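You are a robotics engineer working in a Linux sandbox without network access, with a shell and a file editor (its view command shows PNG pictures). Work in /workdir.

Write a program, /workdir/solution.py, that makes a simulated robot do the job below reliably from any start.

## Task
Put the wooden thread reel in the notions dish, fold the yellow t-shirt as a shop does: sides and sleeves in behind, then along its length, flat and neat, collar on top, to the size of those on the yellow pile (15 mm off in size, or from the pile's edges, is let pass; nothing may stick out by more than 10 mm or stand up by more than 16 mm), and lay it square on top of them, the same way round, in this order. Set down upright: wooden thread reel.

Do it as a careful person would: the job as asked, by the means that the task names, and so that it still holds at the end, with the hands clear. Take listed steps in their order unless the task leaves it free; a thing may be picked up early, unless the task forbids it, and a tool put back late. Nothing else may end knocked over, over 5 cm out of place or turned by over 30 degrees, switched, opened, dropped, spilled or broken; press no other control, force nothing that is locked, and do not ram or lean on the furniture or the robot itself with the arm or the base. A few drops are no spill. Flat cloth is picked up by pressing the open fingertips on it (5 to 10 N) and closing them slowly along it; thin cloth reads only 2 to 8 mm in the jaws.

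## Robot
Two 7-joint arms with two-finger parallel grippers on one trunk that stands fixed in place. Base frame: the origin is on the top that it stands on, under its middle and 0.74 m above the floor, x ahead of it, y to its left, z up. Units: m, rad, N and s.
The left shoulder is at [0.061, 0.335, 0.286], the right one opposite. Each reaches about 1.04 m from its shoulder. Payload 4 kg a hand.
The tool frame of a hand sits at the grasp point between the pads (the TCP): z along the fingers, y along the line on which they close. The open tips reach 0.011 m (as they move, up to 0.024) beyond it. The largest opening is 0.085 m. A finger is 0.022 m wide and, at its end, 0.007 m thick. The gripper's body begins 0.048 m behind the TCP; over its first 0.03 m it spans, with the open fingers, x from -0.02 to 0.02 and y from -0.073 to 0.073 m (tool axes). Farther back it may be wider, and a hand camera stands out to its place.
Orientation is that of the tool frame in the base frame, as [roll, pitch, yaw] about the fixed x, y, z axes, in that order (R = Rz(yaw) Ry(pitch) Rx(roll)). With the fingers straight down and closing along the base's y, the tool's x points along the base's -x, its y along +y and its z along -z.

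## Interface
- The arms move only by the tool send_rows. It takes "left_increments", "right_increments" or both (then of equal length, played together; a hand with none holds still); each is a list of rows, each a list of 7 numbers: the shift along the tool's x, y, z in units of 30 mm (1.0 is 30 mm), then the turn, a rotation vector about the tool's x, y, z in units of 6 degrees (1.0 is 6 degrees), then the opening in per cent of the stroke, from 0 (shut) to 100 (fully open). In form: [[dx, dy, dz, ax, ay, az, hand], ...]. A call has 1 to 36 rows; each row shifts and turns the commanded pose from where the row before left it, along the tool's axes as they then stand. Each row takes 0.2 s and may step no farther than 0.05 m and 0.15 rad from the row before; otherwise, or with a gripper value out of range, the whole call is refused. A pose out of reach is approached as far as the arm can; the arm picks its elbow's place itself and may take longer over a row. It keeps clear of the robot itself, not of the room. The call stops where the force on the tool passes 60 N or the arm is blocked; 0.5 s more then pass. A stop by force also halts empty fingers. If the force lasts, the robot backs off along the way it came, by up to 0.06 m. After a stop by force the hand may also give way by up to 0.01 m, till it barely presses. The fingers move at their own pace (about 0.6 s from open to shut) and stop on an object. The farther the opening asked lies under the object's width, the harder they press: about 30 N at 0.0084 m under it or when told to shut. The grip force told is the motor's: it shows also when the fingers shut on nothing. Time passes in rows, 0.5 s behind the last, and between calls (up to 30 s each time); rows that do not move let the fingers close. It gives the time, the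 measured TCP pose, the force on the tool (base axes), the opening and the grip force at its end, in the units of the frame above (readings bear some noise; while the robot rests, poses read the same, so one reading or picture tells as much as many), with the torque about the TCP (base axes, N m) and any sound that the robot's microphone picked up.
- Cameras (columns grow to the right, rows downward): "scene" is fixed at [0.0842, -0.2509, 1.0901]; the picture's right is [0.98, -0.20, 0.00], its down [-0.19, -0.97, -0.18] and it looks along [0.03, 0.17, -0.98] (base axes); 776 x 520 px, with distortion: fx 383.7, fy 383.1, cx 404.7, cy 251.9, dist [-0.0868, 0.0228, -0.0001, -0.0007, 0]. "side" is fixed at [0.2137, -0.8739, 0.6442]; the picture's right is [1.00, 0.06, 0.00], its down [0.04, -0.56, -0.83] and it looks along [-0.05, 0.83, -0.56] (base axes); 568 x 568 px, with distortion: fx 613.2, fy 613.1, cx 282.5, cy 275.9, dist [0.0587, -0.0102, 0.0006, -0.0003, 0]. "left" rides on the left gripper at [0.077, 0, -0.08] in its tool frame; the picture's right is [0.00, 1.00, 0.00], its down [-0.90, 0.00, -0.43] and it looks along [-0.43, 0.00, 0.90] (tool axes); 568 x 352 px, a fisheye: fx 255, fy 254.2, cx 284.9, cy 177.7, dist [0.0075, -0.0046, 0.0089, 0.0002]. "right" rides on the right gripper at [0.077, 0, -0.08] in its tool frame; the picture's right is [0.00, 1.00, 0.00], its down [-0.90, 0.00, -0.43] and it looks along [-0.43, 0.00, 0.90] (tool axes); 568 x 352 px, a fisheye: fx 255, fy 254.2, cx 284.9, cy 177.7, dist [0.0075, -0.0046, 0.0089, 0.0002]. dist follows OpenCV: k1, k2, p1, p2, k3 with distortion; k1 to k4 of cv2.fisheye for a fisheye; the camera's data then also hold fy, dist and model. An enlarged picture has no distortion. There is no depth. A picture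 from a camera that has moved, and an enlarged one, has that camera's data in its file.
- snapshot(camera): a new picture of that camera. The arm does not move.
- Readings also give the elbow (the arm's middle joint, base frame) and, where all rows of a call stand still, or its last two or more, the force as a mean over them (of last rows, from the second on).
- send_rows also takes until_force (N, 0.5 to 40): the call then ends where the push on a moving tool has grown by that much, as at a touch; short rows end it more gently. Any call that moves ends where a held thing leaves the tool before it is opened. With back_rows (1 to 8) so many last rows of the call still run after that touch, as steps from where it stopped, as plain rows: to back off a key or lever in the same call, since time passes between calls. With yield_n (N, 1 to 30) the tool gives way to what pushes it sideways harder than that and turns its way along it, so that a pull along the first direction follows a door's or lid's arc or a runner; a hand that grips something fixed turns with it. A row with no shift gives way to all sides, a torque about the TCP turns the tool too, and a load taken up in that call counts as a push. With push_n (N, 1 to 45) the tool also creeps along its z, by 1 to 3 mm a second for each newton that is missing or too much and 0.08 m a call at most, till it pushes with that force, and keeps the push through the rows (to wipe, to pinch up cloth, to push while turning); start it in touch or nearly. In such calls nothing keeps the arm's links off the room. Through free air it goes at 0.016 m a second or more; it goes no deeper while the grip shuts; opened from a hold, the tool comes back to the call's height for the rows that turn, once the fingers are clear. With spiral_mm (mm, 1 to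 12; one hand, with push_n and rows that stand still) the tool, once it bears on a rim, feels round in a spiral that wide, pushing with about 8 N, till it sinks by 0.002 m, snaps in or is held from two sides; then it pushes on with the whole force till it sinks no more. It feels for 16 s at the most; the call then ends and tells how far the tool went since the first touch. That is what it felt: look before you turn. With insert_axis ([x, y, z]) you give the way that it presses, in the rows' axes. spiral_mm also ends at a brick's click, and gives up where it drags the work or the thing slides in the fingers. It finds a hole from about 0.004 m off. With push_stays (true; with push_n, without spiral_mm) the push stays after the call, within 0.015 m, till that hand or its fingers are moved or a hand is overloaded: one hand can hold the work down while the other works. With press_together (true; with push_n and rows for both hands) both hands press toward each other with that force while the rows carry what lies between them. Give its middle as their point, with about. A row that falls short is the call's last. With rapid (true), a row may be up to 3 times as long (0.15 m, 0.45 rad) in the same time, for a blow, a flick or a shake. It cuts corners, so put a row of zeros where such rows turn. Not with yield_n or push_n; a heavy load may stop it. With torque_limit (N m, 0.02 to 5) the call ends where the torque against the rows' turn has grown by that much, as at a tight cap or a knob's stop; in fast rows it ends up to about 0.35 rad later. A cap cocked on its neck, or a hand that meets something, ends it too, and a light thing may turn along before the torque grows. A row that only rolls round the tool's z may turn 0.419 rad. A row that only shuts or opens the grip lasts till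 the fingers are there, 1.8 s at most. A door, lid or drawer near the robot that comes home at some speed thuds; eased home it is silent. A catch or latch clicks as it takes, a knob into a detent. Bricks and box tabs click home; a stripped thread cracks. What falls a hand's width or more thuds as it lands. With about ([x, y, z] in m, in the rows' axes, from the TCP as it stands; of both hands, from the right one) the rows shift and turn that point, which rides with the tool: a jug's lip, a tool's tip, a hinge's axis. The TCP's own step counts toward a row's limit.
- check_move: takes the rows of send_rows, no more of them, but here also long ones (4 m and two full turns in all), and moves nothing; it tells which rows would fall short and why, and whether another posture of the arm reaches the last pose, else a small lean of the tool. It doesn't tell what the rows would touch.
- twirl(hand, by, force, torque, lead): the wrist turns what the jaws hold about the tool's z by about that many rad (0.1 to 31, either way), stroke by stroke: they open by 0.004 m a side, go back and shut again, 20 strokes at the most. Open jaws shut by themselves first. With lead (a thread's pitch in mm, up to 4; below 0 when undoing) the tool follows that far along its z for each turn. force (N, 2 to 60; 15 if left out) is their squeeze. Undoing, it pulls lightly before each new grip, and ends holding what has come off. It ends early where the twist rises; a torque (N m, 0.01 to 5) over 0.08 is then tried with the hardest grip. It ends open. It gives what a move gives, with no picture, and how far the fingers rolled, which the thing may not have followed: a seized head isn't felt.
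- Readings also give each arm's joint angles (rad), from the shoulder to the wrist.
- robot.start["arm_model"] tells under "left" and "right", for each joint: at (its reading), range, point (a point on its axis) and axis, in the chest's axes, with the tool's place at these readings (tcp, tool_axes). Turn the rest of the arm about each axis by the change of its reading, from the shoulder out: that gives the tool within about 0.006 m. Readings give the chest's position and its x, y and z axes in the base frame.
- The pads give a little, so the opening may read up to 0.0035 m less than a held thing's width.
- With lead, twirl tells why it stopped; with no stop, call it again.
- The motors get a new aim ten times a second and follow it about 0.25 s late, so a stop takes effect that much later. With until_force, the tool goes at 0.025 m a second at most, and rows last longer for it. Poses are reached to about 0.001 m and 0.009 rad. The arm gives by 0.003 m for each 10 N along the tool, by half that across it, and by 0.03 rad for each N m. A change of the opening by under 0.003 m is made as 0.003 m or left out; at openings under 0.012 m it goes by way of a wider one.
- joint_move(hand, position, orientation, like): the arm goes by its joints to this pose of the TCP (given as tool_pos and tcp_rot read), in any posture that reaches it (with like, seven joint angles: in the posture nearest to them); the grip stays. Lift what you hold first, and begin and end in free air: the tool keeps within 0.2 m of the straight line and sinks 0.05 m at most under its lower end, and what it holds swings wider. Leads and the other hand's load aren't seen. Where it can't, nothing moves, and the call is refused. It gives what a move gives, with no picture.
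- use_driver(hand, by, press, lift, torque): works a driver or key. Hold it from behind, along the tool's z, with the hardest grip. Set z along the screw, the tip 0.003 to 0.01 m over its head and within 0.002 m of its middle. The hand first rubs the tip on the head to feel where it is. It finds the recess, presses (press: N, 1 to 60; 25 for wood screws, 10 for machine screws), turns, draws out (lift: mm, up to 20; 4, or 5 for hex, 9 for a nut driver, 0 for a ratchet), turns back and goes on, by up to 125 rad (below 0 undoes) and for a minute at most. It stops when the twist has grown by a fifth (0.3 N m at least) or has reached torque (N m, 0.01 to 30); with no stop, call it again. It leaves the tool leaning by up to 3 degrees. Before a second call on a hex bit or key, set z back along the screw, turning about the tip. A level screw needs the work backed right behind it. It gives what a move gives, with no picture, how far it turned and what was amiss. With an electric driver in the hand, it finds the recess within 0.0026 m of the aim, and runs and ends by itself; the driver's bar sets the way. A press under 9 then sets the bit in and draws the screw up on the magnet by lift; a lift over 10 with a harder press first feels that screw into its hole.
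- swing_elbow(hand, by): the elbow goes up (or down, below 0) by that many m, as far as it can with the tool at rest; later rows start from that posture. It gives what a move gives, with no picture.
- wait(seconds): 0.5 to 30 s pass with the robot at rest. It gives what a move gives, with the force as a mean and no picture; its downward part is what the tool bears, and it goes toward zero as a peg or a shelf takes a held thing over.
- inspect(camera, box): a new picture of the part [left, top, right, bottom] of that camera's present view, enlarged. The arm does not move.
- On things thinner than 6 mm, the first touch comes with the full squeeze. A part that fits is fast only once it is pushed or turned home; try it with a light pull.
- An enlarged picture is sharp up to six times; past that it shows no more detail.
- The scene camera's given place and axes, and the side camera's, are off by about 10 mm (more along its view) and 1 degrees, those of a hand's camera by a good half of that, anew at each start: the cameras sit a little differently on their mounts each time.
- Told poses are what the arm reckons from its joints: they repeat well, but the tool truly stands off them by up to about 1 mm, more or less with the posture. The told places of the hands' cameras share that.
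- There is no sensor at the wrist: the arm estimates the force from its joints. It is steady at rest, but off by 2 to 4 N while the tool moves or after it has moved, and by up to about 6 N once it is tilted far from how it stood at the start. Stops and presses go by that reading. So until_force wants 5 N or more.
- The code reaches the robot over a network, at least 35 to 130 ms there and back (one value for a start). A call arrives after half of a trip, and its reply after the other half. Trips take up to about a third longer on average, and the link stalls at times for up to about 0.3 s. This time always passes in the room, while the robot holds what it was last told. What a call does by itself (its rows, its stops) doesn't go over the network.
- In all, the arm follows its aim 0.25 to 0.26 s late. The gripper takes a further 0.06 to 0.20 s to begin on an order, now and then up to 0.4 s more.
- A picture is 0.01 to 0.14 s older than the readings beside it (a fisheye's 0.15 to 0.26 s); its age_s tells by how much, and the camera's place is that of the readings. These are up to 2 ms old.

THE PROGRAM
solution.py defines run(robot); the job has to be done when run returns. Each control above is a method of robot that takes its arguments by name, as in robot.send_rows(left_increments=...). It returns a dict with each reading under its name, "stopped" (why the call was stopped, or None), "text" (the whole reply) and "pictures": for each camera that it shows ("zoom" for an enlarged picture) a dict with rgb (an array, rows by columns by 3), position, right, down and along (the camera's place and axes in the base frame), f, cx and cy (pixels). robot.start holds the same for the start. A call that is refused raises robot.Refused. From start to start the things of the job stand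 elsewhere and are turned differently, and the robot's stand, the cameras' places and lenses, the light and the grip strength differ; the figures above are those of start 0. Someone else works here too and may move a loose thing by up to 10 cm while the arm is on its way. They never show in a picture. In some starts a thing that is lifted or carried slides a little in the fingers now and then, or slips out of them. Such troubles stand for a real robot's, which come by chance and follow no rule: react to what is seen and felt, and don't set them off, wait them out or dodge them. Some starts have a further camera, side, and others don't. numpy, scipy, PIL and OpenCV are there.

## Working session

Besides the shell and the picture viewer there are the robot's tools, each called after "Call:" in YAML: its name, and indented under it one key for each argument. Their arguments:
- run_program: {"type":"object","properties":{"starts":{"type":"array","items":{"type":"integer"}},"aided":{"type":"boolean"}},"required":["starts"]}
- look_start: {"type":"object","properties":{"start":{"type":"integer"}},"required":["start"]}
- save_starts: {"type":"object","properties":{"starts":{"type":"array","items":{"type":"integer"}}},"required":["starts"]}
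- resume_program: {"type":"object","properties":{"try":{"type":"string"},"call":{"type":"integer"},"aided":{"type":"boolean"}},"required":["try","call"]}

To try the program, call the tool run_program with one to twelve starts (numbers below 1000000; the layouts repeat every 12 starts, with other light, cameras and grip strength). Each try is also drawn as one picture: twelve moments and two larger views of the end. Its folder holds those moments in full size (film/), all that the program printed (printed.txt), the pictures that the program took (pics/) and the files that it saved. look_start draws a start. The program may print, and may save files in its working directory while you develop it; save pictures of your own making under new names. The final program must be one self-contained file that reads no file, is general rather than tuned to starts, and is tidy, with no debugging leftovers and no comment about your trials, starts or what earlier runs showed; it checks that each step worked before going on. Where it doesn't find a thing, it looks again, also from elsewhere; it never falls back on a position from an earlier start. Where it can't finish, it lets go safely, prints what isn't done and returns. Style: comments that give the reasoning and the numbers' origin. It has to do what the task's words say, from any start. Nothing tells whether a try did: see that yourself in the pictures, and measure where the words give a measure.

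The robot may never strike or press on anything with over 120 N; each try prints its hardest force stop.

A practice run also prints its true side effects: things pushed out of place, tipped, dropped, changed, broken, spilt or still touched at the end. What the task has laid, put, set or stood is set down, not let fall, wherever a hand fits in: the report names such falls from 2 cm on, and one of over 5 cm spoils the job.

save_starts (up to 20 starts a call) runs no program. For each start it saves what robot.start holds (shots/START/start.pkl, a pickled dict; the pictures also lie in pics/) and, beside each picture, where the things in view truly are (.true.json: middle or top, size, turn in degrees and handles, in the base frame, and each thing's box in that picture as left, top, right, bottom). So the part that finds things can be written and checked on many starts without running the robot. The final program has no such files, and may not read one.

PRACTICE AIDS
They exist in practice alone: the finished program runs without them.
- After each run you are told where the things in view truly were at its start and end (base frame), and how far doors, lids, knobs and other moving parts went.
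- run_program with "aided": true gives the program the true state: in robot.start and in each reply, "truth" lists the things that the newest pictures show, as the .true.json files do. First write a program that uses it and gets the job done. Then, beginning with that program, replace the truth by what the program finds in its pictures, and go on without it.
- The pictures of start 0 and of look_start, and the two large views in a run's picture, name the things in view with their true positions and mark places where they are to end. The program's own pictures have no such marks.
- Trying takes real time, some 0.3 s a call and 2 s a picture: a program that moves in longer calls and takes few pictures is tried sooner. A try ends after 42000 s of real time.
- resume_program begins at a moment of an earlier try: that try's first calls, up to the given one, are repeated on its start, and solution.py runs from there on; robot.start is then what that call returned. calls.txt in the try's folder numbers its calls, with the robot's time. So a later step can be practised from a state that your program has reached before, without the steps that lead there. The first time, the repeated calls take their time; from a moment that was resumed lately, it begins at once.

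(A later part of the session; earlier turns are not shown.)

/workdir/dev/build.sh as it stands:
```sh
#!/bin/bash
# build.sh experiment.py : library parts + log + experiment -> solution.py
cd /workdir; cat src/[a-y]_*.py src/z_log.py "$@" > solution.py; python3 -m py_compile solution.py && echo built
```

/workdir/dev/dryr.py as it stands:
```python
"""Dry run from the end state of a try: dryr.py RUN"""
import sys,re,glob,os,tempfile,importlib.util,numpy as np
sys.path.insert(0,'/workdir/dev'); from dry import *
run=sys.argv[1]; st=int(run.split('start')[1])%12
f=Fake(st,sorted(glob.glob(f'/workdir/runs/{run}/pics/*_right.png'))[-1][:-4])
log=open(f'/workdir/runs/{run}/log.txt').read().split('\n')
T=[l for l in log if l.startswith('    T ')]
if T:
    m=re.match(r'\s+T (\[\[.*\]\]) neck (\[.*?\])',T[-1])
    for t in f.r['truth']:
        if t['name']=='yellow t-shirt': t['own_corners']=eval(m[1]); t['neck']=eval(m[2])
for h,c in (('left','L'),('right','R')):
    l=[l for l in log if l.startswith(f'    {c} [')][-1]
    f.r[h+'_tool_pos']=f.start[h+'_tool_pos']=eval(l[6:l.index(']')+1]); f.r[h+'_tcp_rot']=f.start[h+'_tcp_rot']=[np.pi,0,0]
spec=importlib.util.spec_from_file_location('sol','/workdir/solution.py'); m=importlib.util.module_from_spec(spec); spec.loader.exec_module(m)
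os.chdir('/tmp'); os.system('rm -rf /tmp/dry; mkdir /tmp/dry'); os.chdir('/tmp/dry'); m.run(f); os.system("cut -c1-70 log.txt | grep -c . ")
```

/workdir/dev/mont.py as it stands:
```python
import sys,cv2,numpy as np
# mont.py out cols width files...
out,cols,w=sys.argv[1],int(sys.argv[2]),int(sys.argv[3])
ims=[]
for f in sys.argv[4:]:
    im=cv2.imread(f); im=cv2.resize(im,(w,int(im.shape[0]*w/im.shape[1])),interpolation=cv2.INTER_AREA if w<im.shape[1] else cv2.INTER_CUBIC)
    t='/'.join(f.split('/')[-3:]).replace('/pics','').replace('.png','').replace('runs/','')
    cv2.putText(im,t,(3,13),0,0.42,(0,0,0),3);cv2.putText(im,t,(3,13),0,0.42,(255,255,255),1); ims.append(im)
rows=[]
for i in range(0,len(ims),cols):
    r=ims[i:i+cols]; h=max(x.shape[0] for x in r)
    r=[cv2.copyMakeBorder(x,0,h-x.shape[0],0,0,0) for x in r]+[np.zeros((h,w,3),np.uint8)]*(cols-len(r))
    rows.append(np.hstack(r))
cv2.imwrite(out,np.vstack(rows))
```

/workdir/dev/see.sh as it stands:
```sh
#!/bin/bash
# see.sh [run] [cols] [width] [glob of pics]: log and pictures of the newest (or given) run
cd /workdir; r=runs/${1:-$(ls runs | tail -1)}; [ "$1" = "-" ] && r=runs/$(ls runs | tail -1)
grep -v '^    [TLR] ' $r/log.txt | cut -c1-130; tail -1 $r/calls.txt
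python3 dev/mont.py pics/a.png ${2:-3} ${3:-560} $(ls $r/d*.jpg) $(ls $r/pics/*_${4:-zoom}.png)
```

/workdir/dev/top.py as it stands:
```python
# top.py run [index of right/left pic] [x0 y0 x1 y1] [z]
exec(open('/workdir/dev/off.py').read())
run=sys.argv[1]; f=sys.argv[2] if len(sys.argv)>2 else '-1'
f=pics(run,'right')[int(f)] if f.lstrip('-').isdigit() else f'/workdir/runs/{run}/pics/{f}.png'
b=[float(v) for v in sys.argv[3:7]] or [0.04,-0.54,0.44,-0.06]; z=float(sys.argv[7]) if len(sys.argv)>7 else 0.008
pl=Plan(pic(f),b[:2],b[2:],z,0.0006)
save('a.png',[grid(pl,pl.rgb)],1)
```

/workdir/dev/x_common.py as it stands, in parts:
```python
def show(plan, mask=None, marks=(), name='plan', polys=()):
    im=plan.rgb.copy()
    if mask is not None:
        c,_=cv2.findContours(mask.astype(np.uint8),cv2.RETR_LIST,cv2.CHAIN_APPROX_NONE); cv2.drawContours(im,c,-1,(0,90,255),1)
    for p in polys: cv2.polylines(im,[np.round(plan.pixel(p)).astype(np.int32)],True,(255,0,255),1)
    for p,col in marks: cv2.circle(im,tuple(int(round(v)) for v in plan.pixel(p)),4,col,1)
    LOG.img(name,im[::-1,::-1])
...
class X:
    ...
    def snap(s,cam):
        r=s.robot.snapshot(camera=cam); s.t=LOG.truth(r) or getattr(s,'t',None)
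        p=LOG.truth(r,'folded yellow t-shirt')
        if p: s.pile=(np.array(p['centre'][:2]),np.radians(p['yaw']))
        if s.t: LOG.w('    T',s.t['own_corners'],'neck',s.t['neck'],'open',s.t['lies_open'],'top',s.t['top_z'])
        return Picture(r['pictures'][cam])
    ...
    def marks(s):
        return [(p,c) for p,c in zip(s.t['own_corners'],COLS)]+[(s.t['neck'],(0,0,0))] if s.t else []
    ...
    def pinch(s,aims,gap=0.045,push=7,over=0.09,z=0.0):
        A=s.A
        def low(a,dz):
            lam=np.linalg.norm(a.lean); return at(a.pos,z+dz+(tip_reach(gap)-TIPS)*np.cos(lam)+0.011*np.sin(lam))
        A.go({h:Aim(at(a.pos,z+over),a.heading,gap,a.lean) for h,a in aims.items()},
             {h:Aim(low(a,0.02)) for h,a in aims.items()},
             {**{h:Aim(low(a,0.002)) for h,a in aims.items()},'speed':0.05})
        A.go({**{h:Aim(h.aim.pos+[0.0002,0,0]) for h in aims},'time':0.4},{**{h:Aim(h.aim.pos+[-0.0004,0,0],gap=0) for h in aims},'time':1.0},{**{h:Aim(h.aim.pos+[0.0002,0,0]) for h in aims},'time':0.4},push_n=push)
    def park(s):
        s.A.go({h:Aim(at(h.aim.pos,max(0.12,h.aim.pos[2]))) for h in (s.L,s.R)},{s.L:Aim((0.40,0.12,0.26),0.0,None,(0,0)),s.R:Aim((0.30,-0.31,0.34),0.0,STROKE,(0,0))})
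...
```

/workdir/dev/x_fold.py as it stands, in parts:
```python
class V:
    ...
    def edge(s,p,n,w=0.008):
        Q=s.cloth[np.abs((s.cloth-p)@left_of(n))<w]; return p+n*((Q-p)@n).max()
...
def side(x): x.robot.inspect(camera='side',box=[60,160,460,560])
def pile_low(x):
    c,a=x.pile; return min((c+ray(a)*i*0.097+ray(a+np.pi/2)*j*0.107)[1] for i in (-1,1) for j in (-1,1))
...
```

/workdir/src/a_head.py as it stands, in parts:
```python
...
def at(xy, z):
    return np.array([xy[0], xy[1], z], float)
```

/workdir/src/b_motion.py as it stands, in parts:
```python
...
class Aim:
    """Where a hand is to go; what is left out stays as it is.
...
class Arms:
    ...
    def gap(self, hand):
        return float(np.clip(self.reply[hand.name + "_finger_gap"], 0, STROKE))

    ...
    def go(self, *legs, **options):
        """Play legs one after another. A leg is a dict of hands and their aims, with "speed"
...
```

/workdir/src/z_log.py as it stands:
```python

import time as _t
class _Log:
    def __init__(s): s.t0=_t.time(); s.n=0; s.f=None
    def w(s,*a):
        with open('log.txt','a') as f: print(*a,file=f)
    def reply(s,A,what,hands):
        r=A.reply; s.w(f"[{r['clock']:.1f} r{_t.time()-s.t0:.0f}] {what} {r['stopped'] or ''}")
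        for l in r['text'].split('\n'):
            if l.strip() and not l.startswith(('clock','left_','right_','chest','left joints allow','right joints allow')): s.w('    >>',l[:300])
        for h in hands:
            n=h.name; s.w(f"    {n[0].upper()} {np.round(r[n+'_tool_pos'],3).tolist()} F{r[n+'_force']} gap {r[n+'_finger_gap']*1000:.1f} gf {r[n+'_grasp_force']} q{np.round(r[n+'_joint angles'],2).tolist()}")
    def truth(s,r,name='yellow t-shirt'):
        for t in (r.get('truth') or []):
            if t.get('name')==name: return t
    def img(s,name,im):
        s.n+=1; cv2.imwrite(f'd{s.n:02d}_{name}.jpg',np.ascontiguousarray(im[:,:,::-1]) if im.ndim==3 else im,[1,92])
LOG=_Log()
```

```bash
/workdir/dev/see.sh - 4 480
```

```text
lie 0.9153796653796654 [ 0.23535966 -0.08599636  1.53819606  0.22153758 -0.00210624]
[136.0 r24] go 20 rows {} arrived=True 
[139.0 r48] go 9 rows {'push_n': 7} arrived=True 
gaps 0.0036 0.0032 span 0.32181084243486296
[142.9 r75] go 13 rows {} arrived=True 
[146.1 r98] go 13 rows {} arrived=True 
[147.7 r107] go 5 rows {} arrived=True 
[152.4 r114] go 16 rows {} arrived=True 
lie 0.9605411499436303 [ 0.14259702 -0.05455196  1.76402165  0.17086652  0.04342732]
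[157.2 r122] go 18 rows {} arrived=True 
[165.2 r184] go 9 rows {'push_n': 7} arrived=True 
gaps 0.0036 0.0036 span 0.33662519412018443
[168.7 r212] go 14 rows {} arrived=True 
[172.6 r244] go 13 rows {} arrived=True 
[174.2 r252] go 5 rows {} arrived=True 
[178.7 r258] go 16 rows {} arrived=True 
lie 0.9672316384180791 [ 0.14238102 -0.05779419  1.77662833  0.18018462  0.04193515]
root [np.float64(0.09812251078157452), np.float64(0.041946444586063475)]
[184.5 r269] go 20 rows {} arrived=True 
[188.6 r303] go 9 rows {'push_n': 7} arrived=True 
gaps 0.0029 0.0029
[193.0 r340] go 19 rows {} arrived=True 
[195.0 r354] go 7 rows {} arrived=True 
[199.6 r356] go 20 rows {} arrived=True 
75 199.8 s inspect
```

View /workdir/pics/a.png

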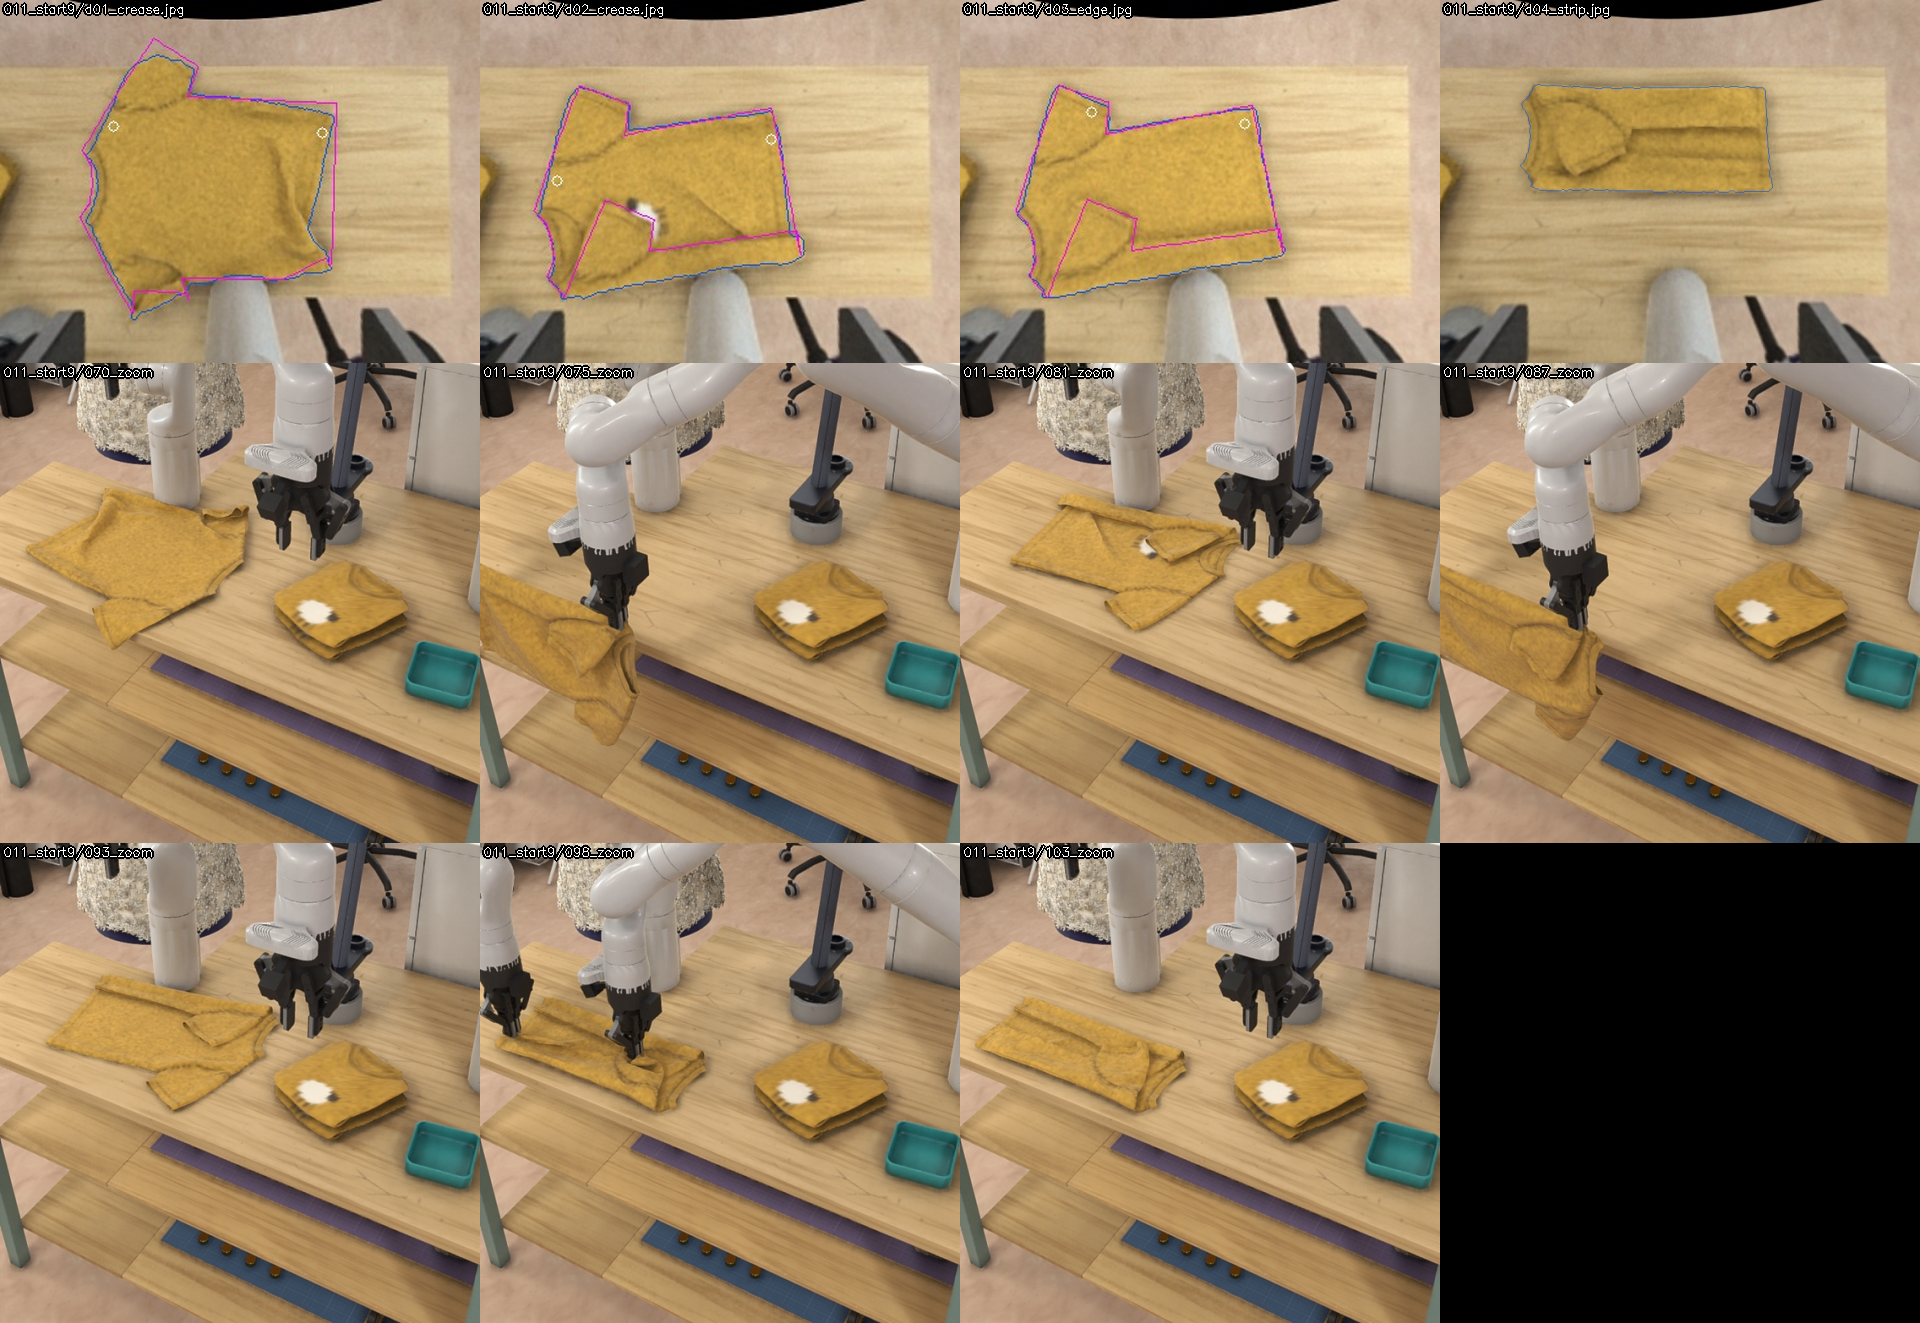

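```bash
cd /workdir
python3 dev/top.py 011_start9 -1 0.16 -0.52 0.44 -0.04 0.01; sed -n '/^\[157.2/,/^\[168.7/p' runs/011_start9/log.txt | cut -c1-200
```

```text
[157.2 r122] go 18 rows {} arrived=True 
    L [0.24, -0.08, 0.026] F[-1.8, -0.5, 1.1] gap 39.1 gf 0.1 q[1.02, 0.74, -0.2, 1.84, 0.25, 0.58, 0.0]
    R [0.303, -0.411, 0.025] F[0.3, 0.9, 4.0] gap 40.0 gf 0.5 q[-0.38, 0.55, -0.04, 2.46, 0.02, 0.14, -1.05]
[165.2 r184] go 9 rows {'push_n': 7} arrived=True 
    L [0.24, -0.082, 0.026] F[-1.6, 0.1, 7.2] gap 3.6 gf 10.2 q[1.02, 0.74, -0.2, 1.85, 0.25, 0.58, -0.01]
    R [0.304, -0.411, 0.027] F[-0.3, 1.4, 7.2] gap 3.6 gf 24.9 q[-0.36, 0.54, -0.03, 2.46, 0.02, 0.16, -1.06]
gaps 0.0036 0.0036 span 0.33662519412018443
[168.7 r212] go 14 rows {} arrived=True 
```

View /workdir/pics/a.png

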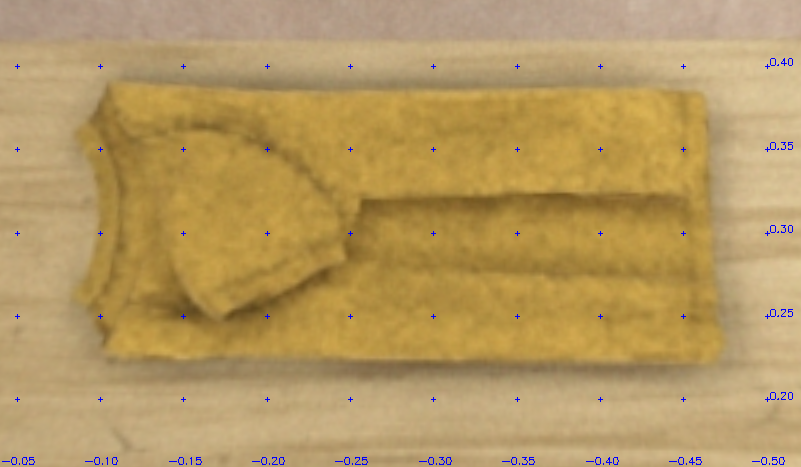

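```bash
cd /workdir; cat > dev/e9.py <<'E'
def run(robot):
    x=X(robot); A,L,R=x.A,x.L,x.R
    v=V(x,0.008,0.001); n=np.array([0,1.0]); bite=0.024; gap=0.038
    xs={L:0.238,R:0.373}; hem=v.edge(np.array([0.305,-0.3]),-n,0.05)[1]
    p={h:v.edge(np.array([xs[h],-0.2]),n,0.004)-n*bite for h in xs}
    show(v.plan,v.m,[(q,W) for q in p.values()],'collar')
    A.go({L:Aim((0.24,-0.02,0.2),-np.pi/2),R:Aim((0.40,-0.2,0.2))},{L:Aim((0.238,-0.08,0.12),-np.pi,gap,(0.15,0))})
    x.pinch({L:Aim(at(p[L]+n*gap/2,0),-np.pi,None,np.array([0.15,0])),R:Aim(at(p[R]+n*gap/2,0),0.0,None,np.array([-0.15,0]))},gap); LOG.w('gaps',A.gap(L),A.gap(R))
    length=p[L][1]-hem; crease=pile_low(x)-0.03; hem2=crease-0.18; top=hem2+length-0.02
    def both(y,z,speed=0.15,**k): return {L:Aim((xs[L],y,z),**k),R:Aim((xs[R],y,z),**k),'speed':speed}
    A.go(both(p[L][1],0.03),both(crease-0.02,0.085),both(top,0.085)); side(x)
    A.go(both(top-0.05,0.125),both(top-0.15,0.12)); side(x)
    leg=both(hem2+0.10,0.075); leg[L].lean=(0.1,-0.35); leg[R].lean=(-0.15,-0.35)
    A.go(leg); side(x)
    A.go(both(hem2+0.025,0.028)); side(x); x.snap('left'); x.snap('right')
    A.go({**both(hem2+0.021,0.028,gap=0.025),'time':0.6},both(hem2-0.005,0.026,0.08),both(hem2-0.005,0.09))
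    A.go({L:Aim((0.26,-0.05,0.2),-np.pi/2)}); x.park()
    v=V(x,0.02,0.001); show(v.plan,v.m,x.marks(),'packet'); side(x)
    print(x.t['top_z'],x.t['corners'])
E
dev/build.sh dev/x_common.py dev/x_fold.py dev/e9.py; python3 dev/dryr.py 011_start9 | cut -c1-100
```

```text
built
34
0.093 [[0.18, -0.164, 0.017], [0.291, -0.264, 0.003], [0.389, -0.16, 0.005], [0.259, -0.081, 0.009]]
```

Call:
resume_program:
  try: "011_start9"
  call: 75
  aided: true

```text
start 9: the program ran to its end; ended at 239 s after 19 calls; force stops 0; side effects: none; picture: runs/012_start9/film.png
truly, at the start (base frame, m): wooden thread reel middle [0.174, 0.385, 0.025], turned 64.0 degrees; notions dish top [0.284, 0.309, 0.004], turned 98.0 degrees; yellow t-shirt middle [0.271, -0.165, 0.029], its own corners (two of the hem, then the upper outer ends) [[0.334, -0.159, 0.002], [0.297, -0.215, 0.002], [0.254, -0.25, 0.004], [0.255, -0.133, 0.001]], the middle of its top edge [0.246, -0.222, 0.027], 21% lying open; folded yellow t-shirt middle [0.214, 0.108, 0.03], turned 67.0 degrees; folded yellow t-shirt middle [0.227, 0.113, 0.01], turned 64.0 degrees
truly, at the end (base frame, m): wooden thread reel middle [0.174, 0.385, 0.025], turned 64.0 degrees; notions dish top [0.284, 0.309, 0.004], turned 98.0 degrees; yellow t-shirt middle [0.268, -0.14, 0.016], its own corners (two of the hem, then the upper outer ends) [[0.262, -0.254, 0.013], [0.2, -0.25, 0.018], [0.324, -0.127, 0.043], [0.278, -0.11, 0.005]], the middle of its top edge [0.245, -0.158, 0.028], 29% lying open; folded yellow t-shirt middle [0.214, 0.108, 0.03], turned 67.0 degrees; folded yellow t-shirt middle [0.227, 0.113, 0.01], turned 64.0 degrees; notions dish middle [0.284, 0.309, 0.014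], turned 98.0 degrees
truly, parts that move: dress form torso turns from 0 (shut) to 360 (open) degrees: -0 at the start, -0 to -0 on the way, -0 at the end
0.067 [[0.155, -0.246, 0.002], [0.321, -0.264, 0.002], [0.348, -0.062, 0.018], [0.189, -0.075, 0.017]]
```

```bash
/workdir/dev/see.sh - 4 480
```

```text
[205.9 r380] go 27 rows {} arrived=True 
[208.1 r386] go 8 rows {} arrived=True 
[221.0 r481] go 9 rows {'push_n': 7} arrived=True 
gaps 0.0029 0.0
[223.9 r503] go 11 rows {} arrived=True 
[225.9 r519] go 7 rows {} arrived=True 
[227.3 r531] go 3 rows {} arrived=True 
[229.2 r545] go 3 rows {} arrived=True 
[231.7 r562] go 8 rows {} arrived=True 
[235.2 r565] go 15 rows {} arrived=True 
[238.5 r567] go 13 rows {} arrived=True 
94 238.6 s inspect
```

View /workdir/pics/a.png

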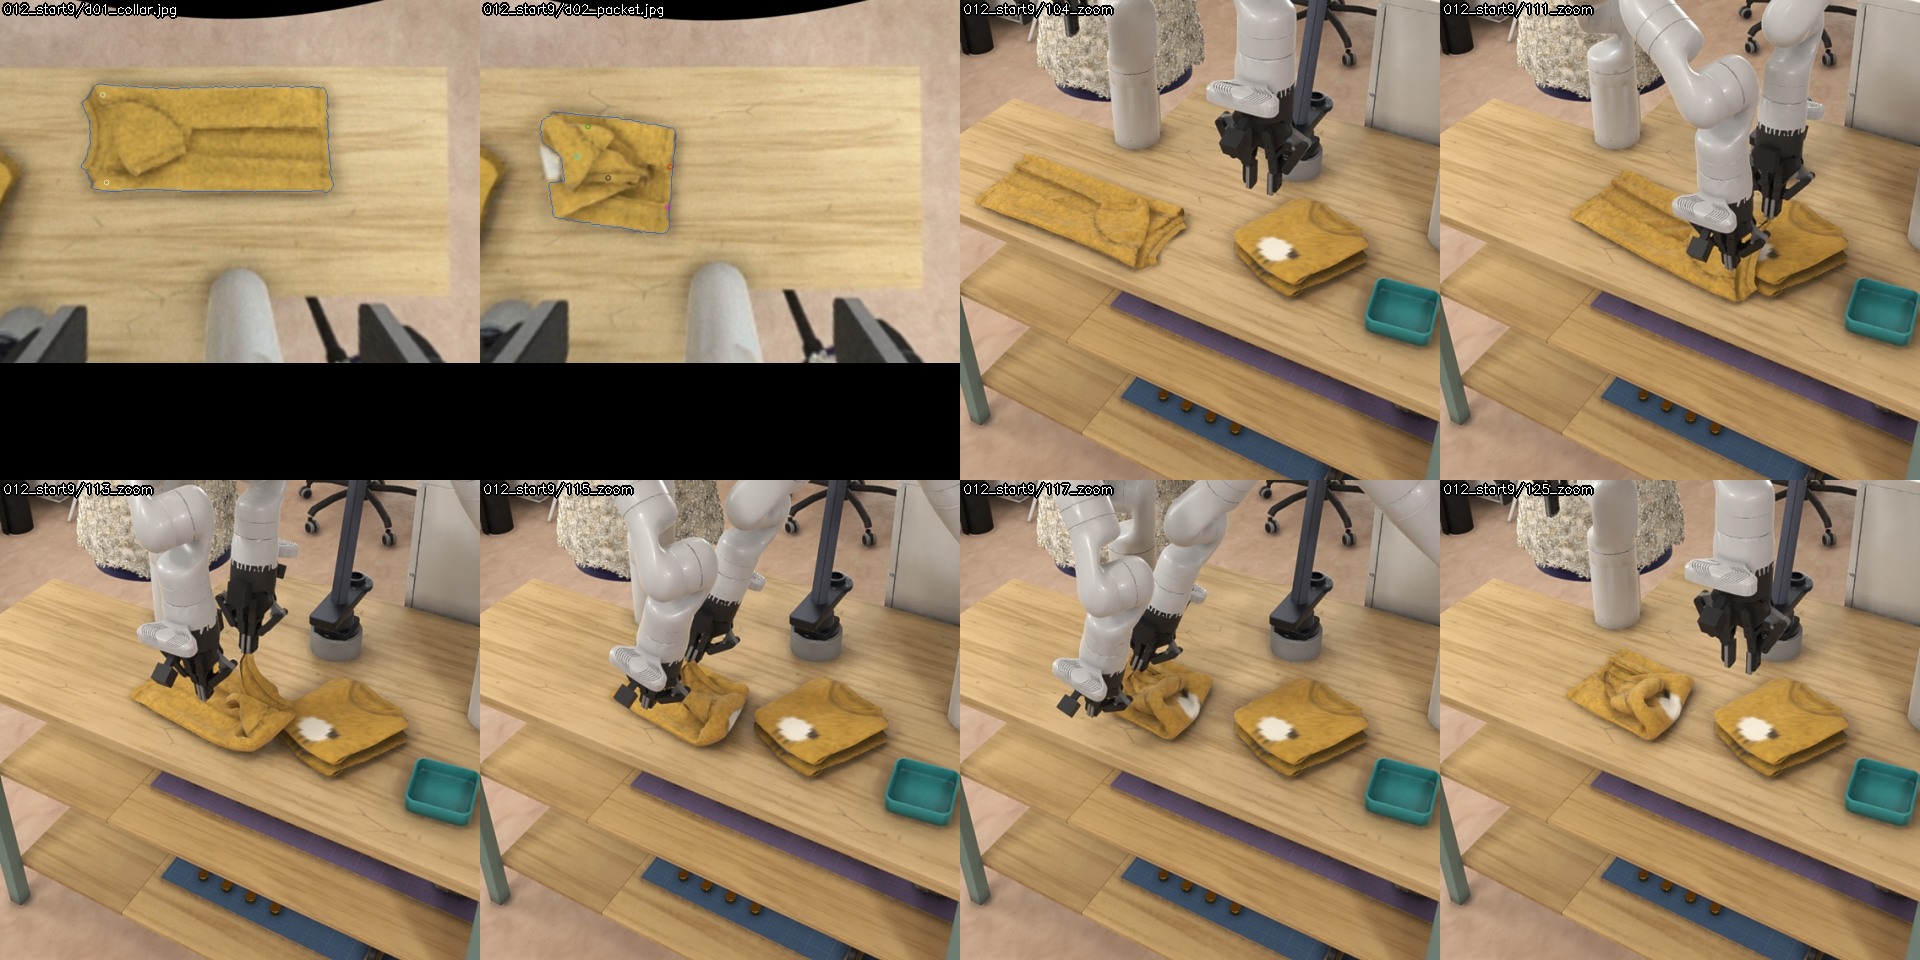

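```bash
cd /workdir; grep -v '^    T' runs/012_start9/log.txt | cut -c1-200 | sed -n '4,26p'; ls runs/012_start9/film; for r in runs/006_start* runs/011*; do awk -F'[][ ]' '/^\[/{t=$2; if ($0 ~ /push_n/) printf "%.1f ", t-p; p=t}' $r/log.txt; echo; done
```

```text
[208.1 r386] go 8 rows {} arrived=True 
    L [0.236, -0.106, 0.027] F[-1.7, -0.1, 1.4] gap 37.6 gf 0.0 q[1.09, 0.77, -0.28, 1.82, 0.61, 0.62, 1.34]
    R [0.375, -0.099, 0.027] F[-0.2, 0.5, 3.5] gap 37.9 gf 0.3 q[0.15, 0.82, -0.64, 1.9, 0.55, 0.74, -1.08]
[221.0 r481] go 9 rows {'push_n': 7} arrived=True 
    L [0.236, -0.109, 0.027] F[-2.0, -0.7, 6.8] gap 2.9 gf 30.0 q[1.09, 0.77, -0.29, 1.82, 0.61, 0.61, 1.34]
    R [0.375, -0.1, 0.028] F[-1.0, -2.5, 9.2] gap 0.0 gf 12.5 q[0.15, 0.82, -0.63, 1.9, 0.54, 0.73, -1.09]
gaps 0.0029 0.0
[223.9 r503] go 11 rows {} arrived=True 
    L [0.233, 0.095, 0.108] F[-1.1, -0.4, -0.8] gap 2.9 gf 29.8 q[0.75, 0.32, -0.4, 2.34, 0.55, 0.51, 1.52]
    R [0.377, 0.094, 0.109] F[-0.8, -0.2, 1.2] gap 0.0 gf 12.7 q[0.51, 0.89, -0.68, 1.35, 0.43, 1.15, -1.2]
[225.9 r519] go 7 rows {} arrived=True 
    L [0.235, -0.058, 0.143] F[-1.2, 2.5, -1.8] gap 2.9 gf 29.4 q[0.94, 0.49, -0.43, 1.87, 0.47, 0.84, 1.5]
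    R [0.377, -0.056, 0.144] F[0.4, -0.4, -0.9] gap 0.0 gf 12.6 q[0.16, 0.66, -0.76, 1.72, 0.37, 1.05, -1.03]
[227.3 r531] go 3 rows {} arrived=True 
    L [0.236, -0.126, 0.097] F[-2.7, 0.5, -1.7] gap 2.9 gf 29.6 q[0.89, 0.56, -0.39, 2.04, 0.69, 0.26, 1.31]
    R [0.378, -0.125, 0.097] F[0.2, -0.5, 0.2] gap 0.0 gf 12.6 q[0.33, 0.76, -0.59, 1.7, 0.54, 1.22, -1.16]
[229.2 r545] go 3 rows {} arrived=True 
    L [0.236, -0.201, 0.05] F[-0.4, 1.0, -0.7] gap 2.9 gf 29.3 q[1.03, 0.75, -0.3, 1.84, 0.72, 0.27, 1.25]
    R [0.378, -0.199, 0.05] F[1.1, -1.5, 0.4] gap 0.0 gf 12.1 q[0.23, 0.78, -0.52, 1.89, 0.63, 1.02, -1.14]
[231.7 r562] go 8 rows {} arrived=True 
    L [0.235, -0.231, 0.112] F[-2.0, 0.6, -0.9] gap 25.2 gf 0.1 q[0.96, 0.71, -0.47, 1.69, 0.63, 0.51, 1.36]
    R [0.377, -0.229, 0.112] F[0.9, -0.8, 0.9] gap 25.2 gf 0.0 q[0.12, 0.63, -0.57, 1.9, 0.56, 1.12, -1.02]
[235.2 r565] go 15 rows {} arrived=True 
00_131s.png
01_139s.png
02_148s.png
03_157s.png
04_169s.png
05_179s.png
06_179s.png
07_189s.png
08_200s.png
09_221s.png
10_235s.png
11_239s.png
3.4 8.0 13.3 3.4 
7.6 3.4 12.2 3.4 
3.0 7.8 17.0 3.4 
8.1 3.6 3.2 3.3 
2.8 3.5 8.2 3.3 
3.4 4.3 17.1 2.6 
7.6 2.8 2.8 3.4 
3.6 3.4 15.0 8.0 
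3.4 7.8 12.9 3.8 
3.2 8.0 12.7 8.0 
7.9 17.2 7.9 2.6 
2.7 3.1 3.1 4.1 
3.0 8.0 4.1 
```

```bash
cd /workdir; ls; ls src dev runs
```

```text
__pycache__
dev
pics
runs
shots
solution.py
src
start0
dev:
build.sh
cam.py
dry.py
dryr.py
e1.py
e2.py
e3.py
e4.py
e5.py
e6.py
e7.py
e8.py
e9.py
kin.py
last.sh
lib0.py
mont.py
off.py
see.sh
top.py
x_common.py
x_fold.py

runs:
002_start0
003_start0
004_start0
005_start0
005_start1
005_start2
005_start4
006_start0
006_start1
006_start10
006_start11
006_start2
006_start3
006_start4
006_start5
006_start6
006_start7
006_start8
006_start9
007_start9
008_start9
009_start9
010_start9
011_start9
012_start9

src:
a_head.py
b_motion.py
c_vision.py
d_shirt.py
z_log.py
```

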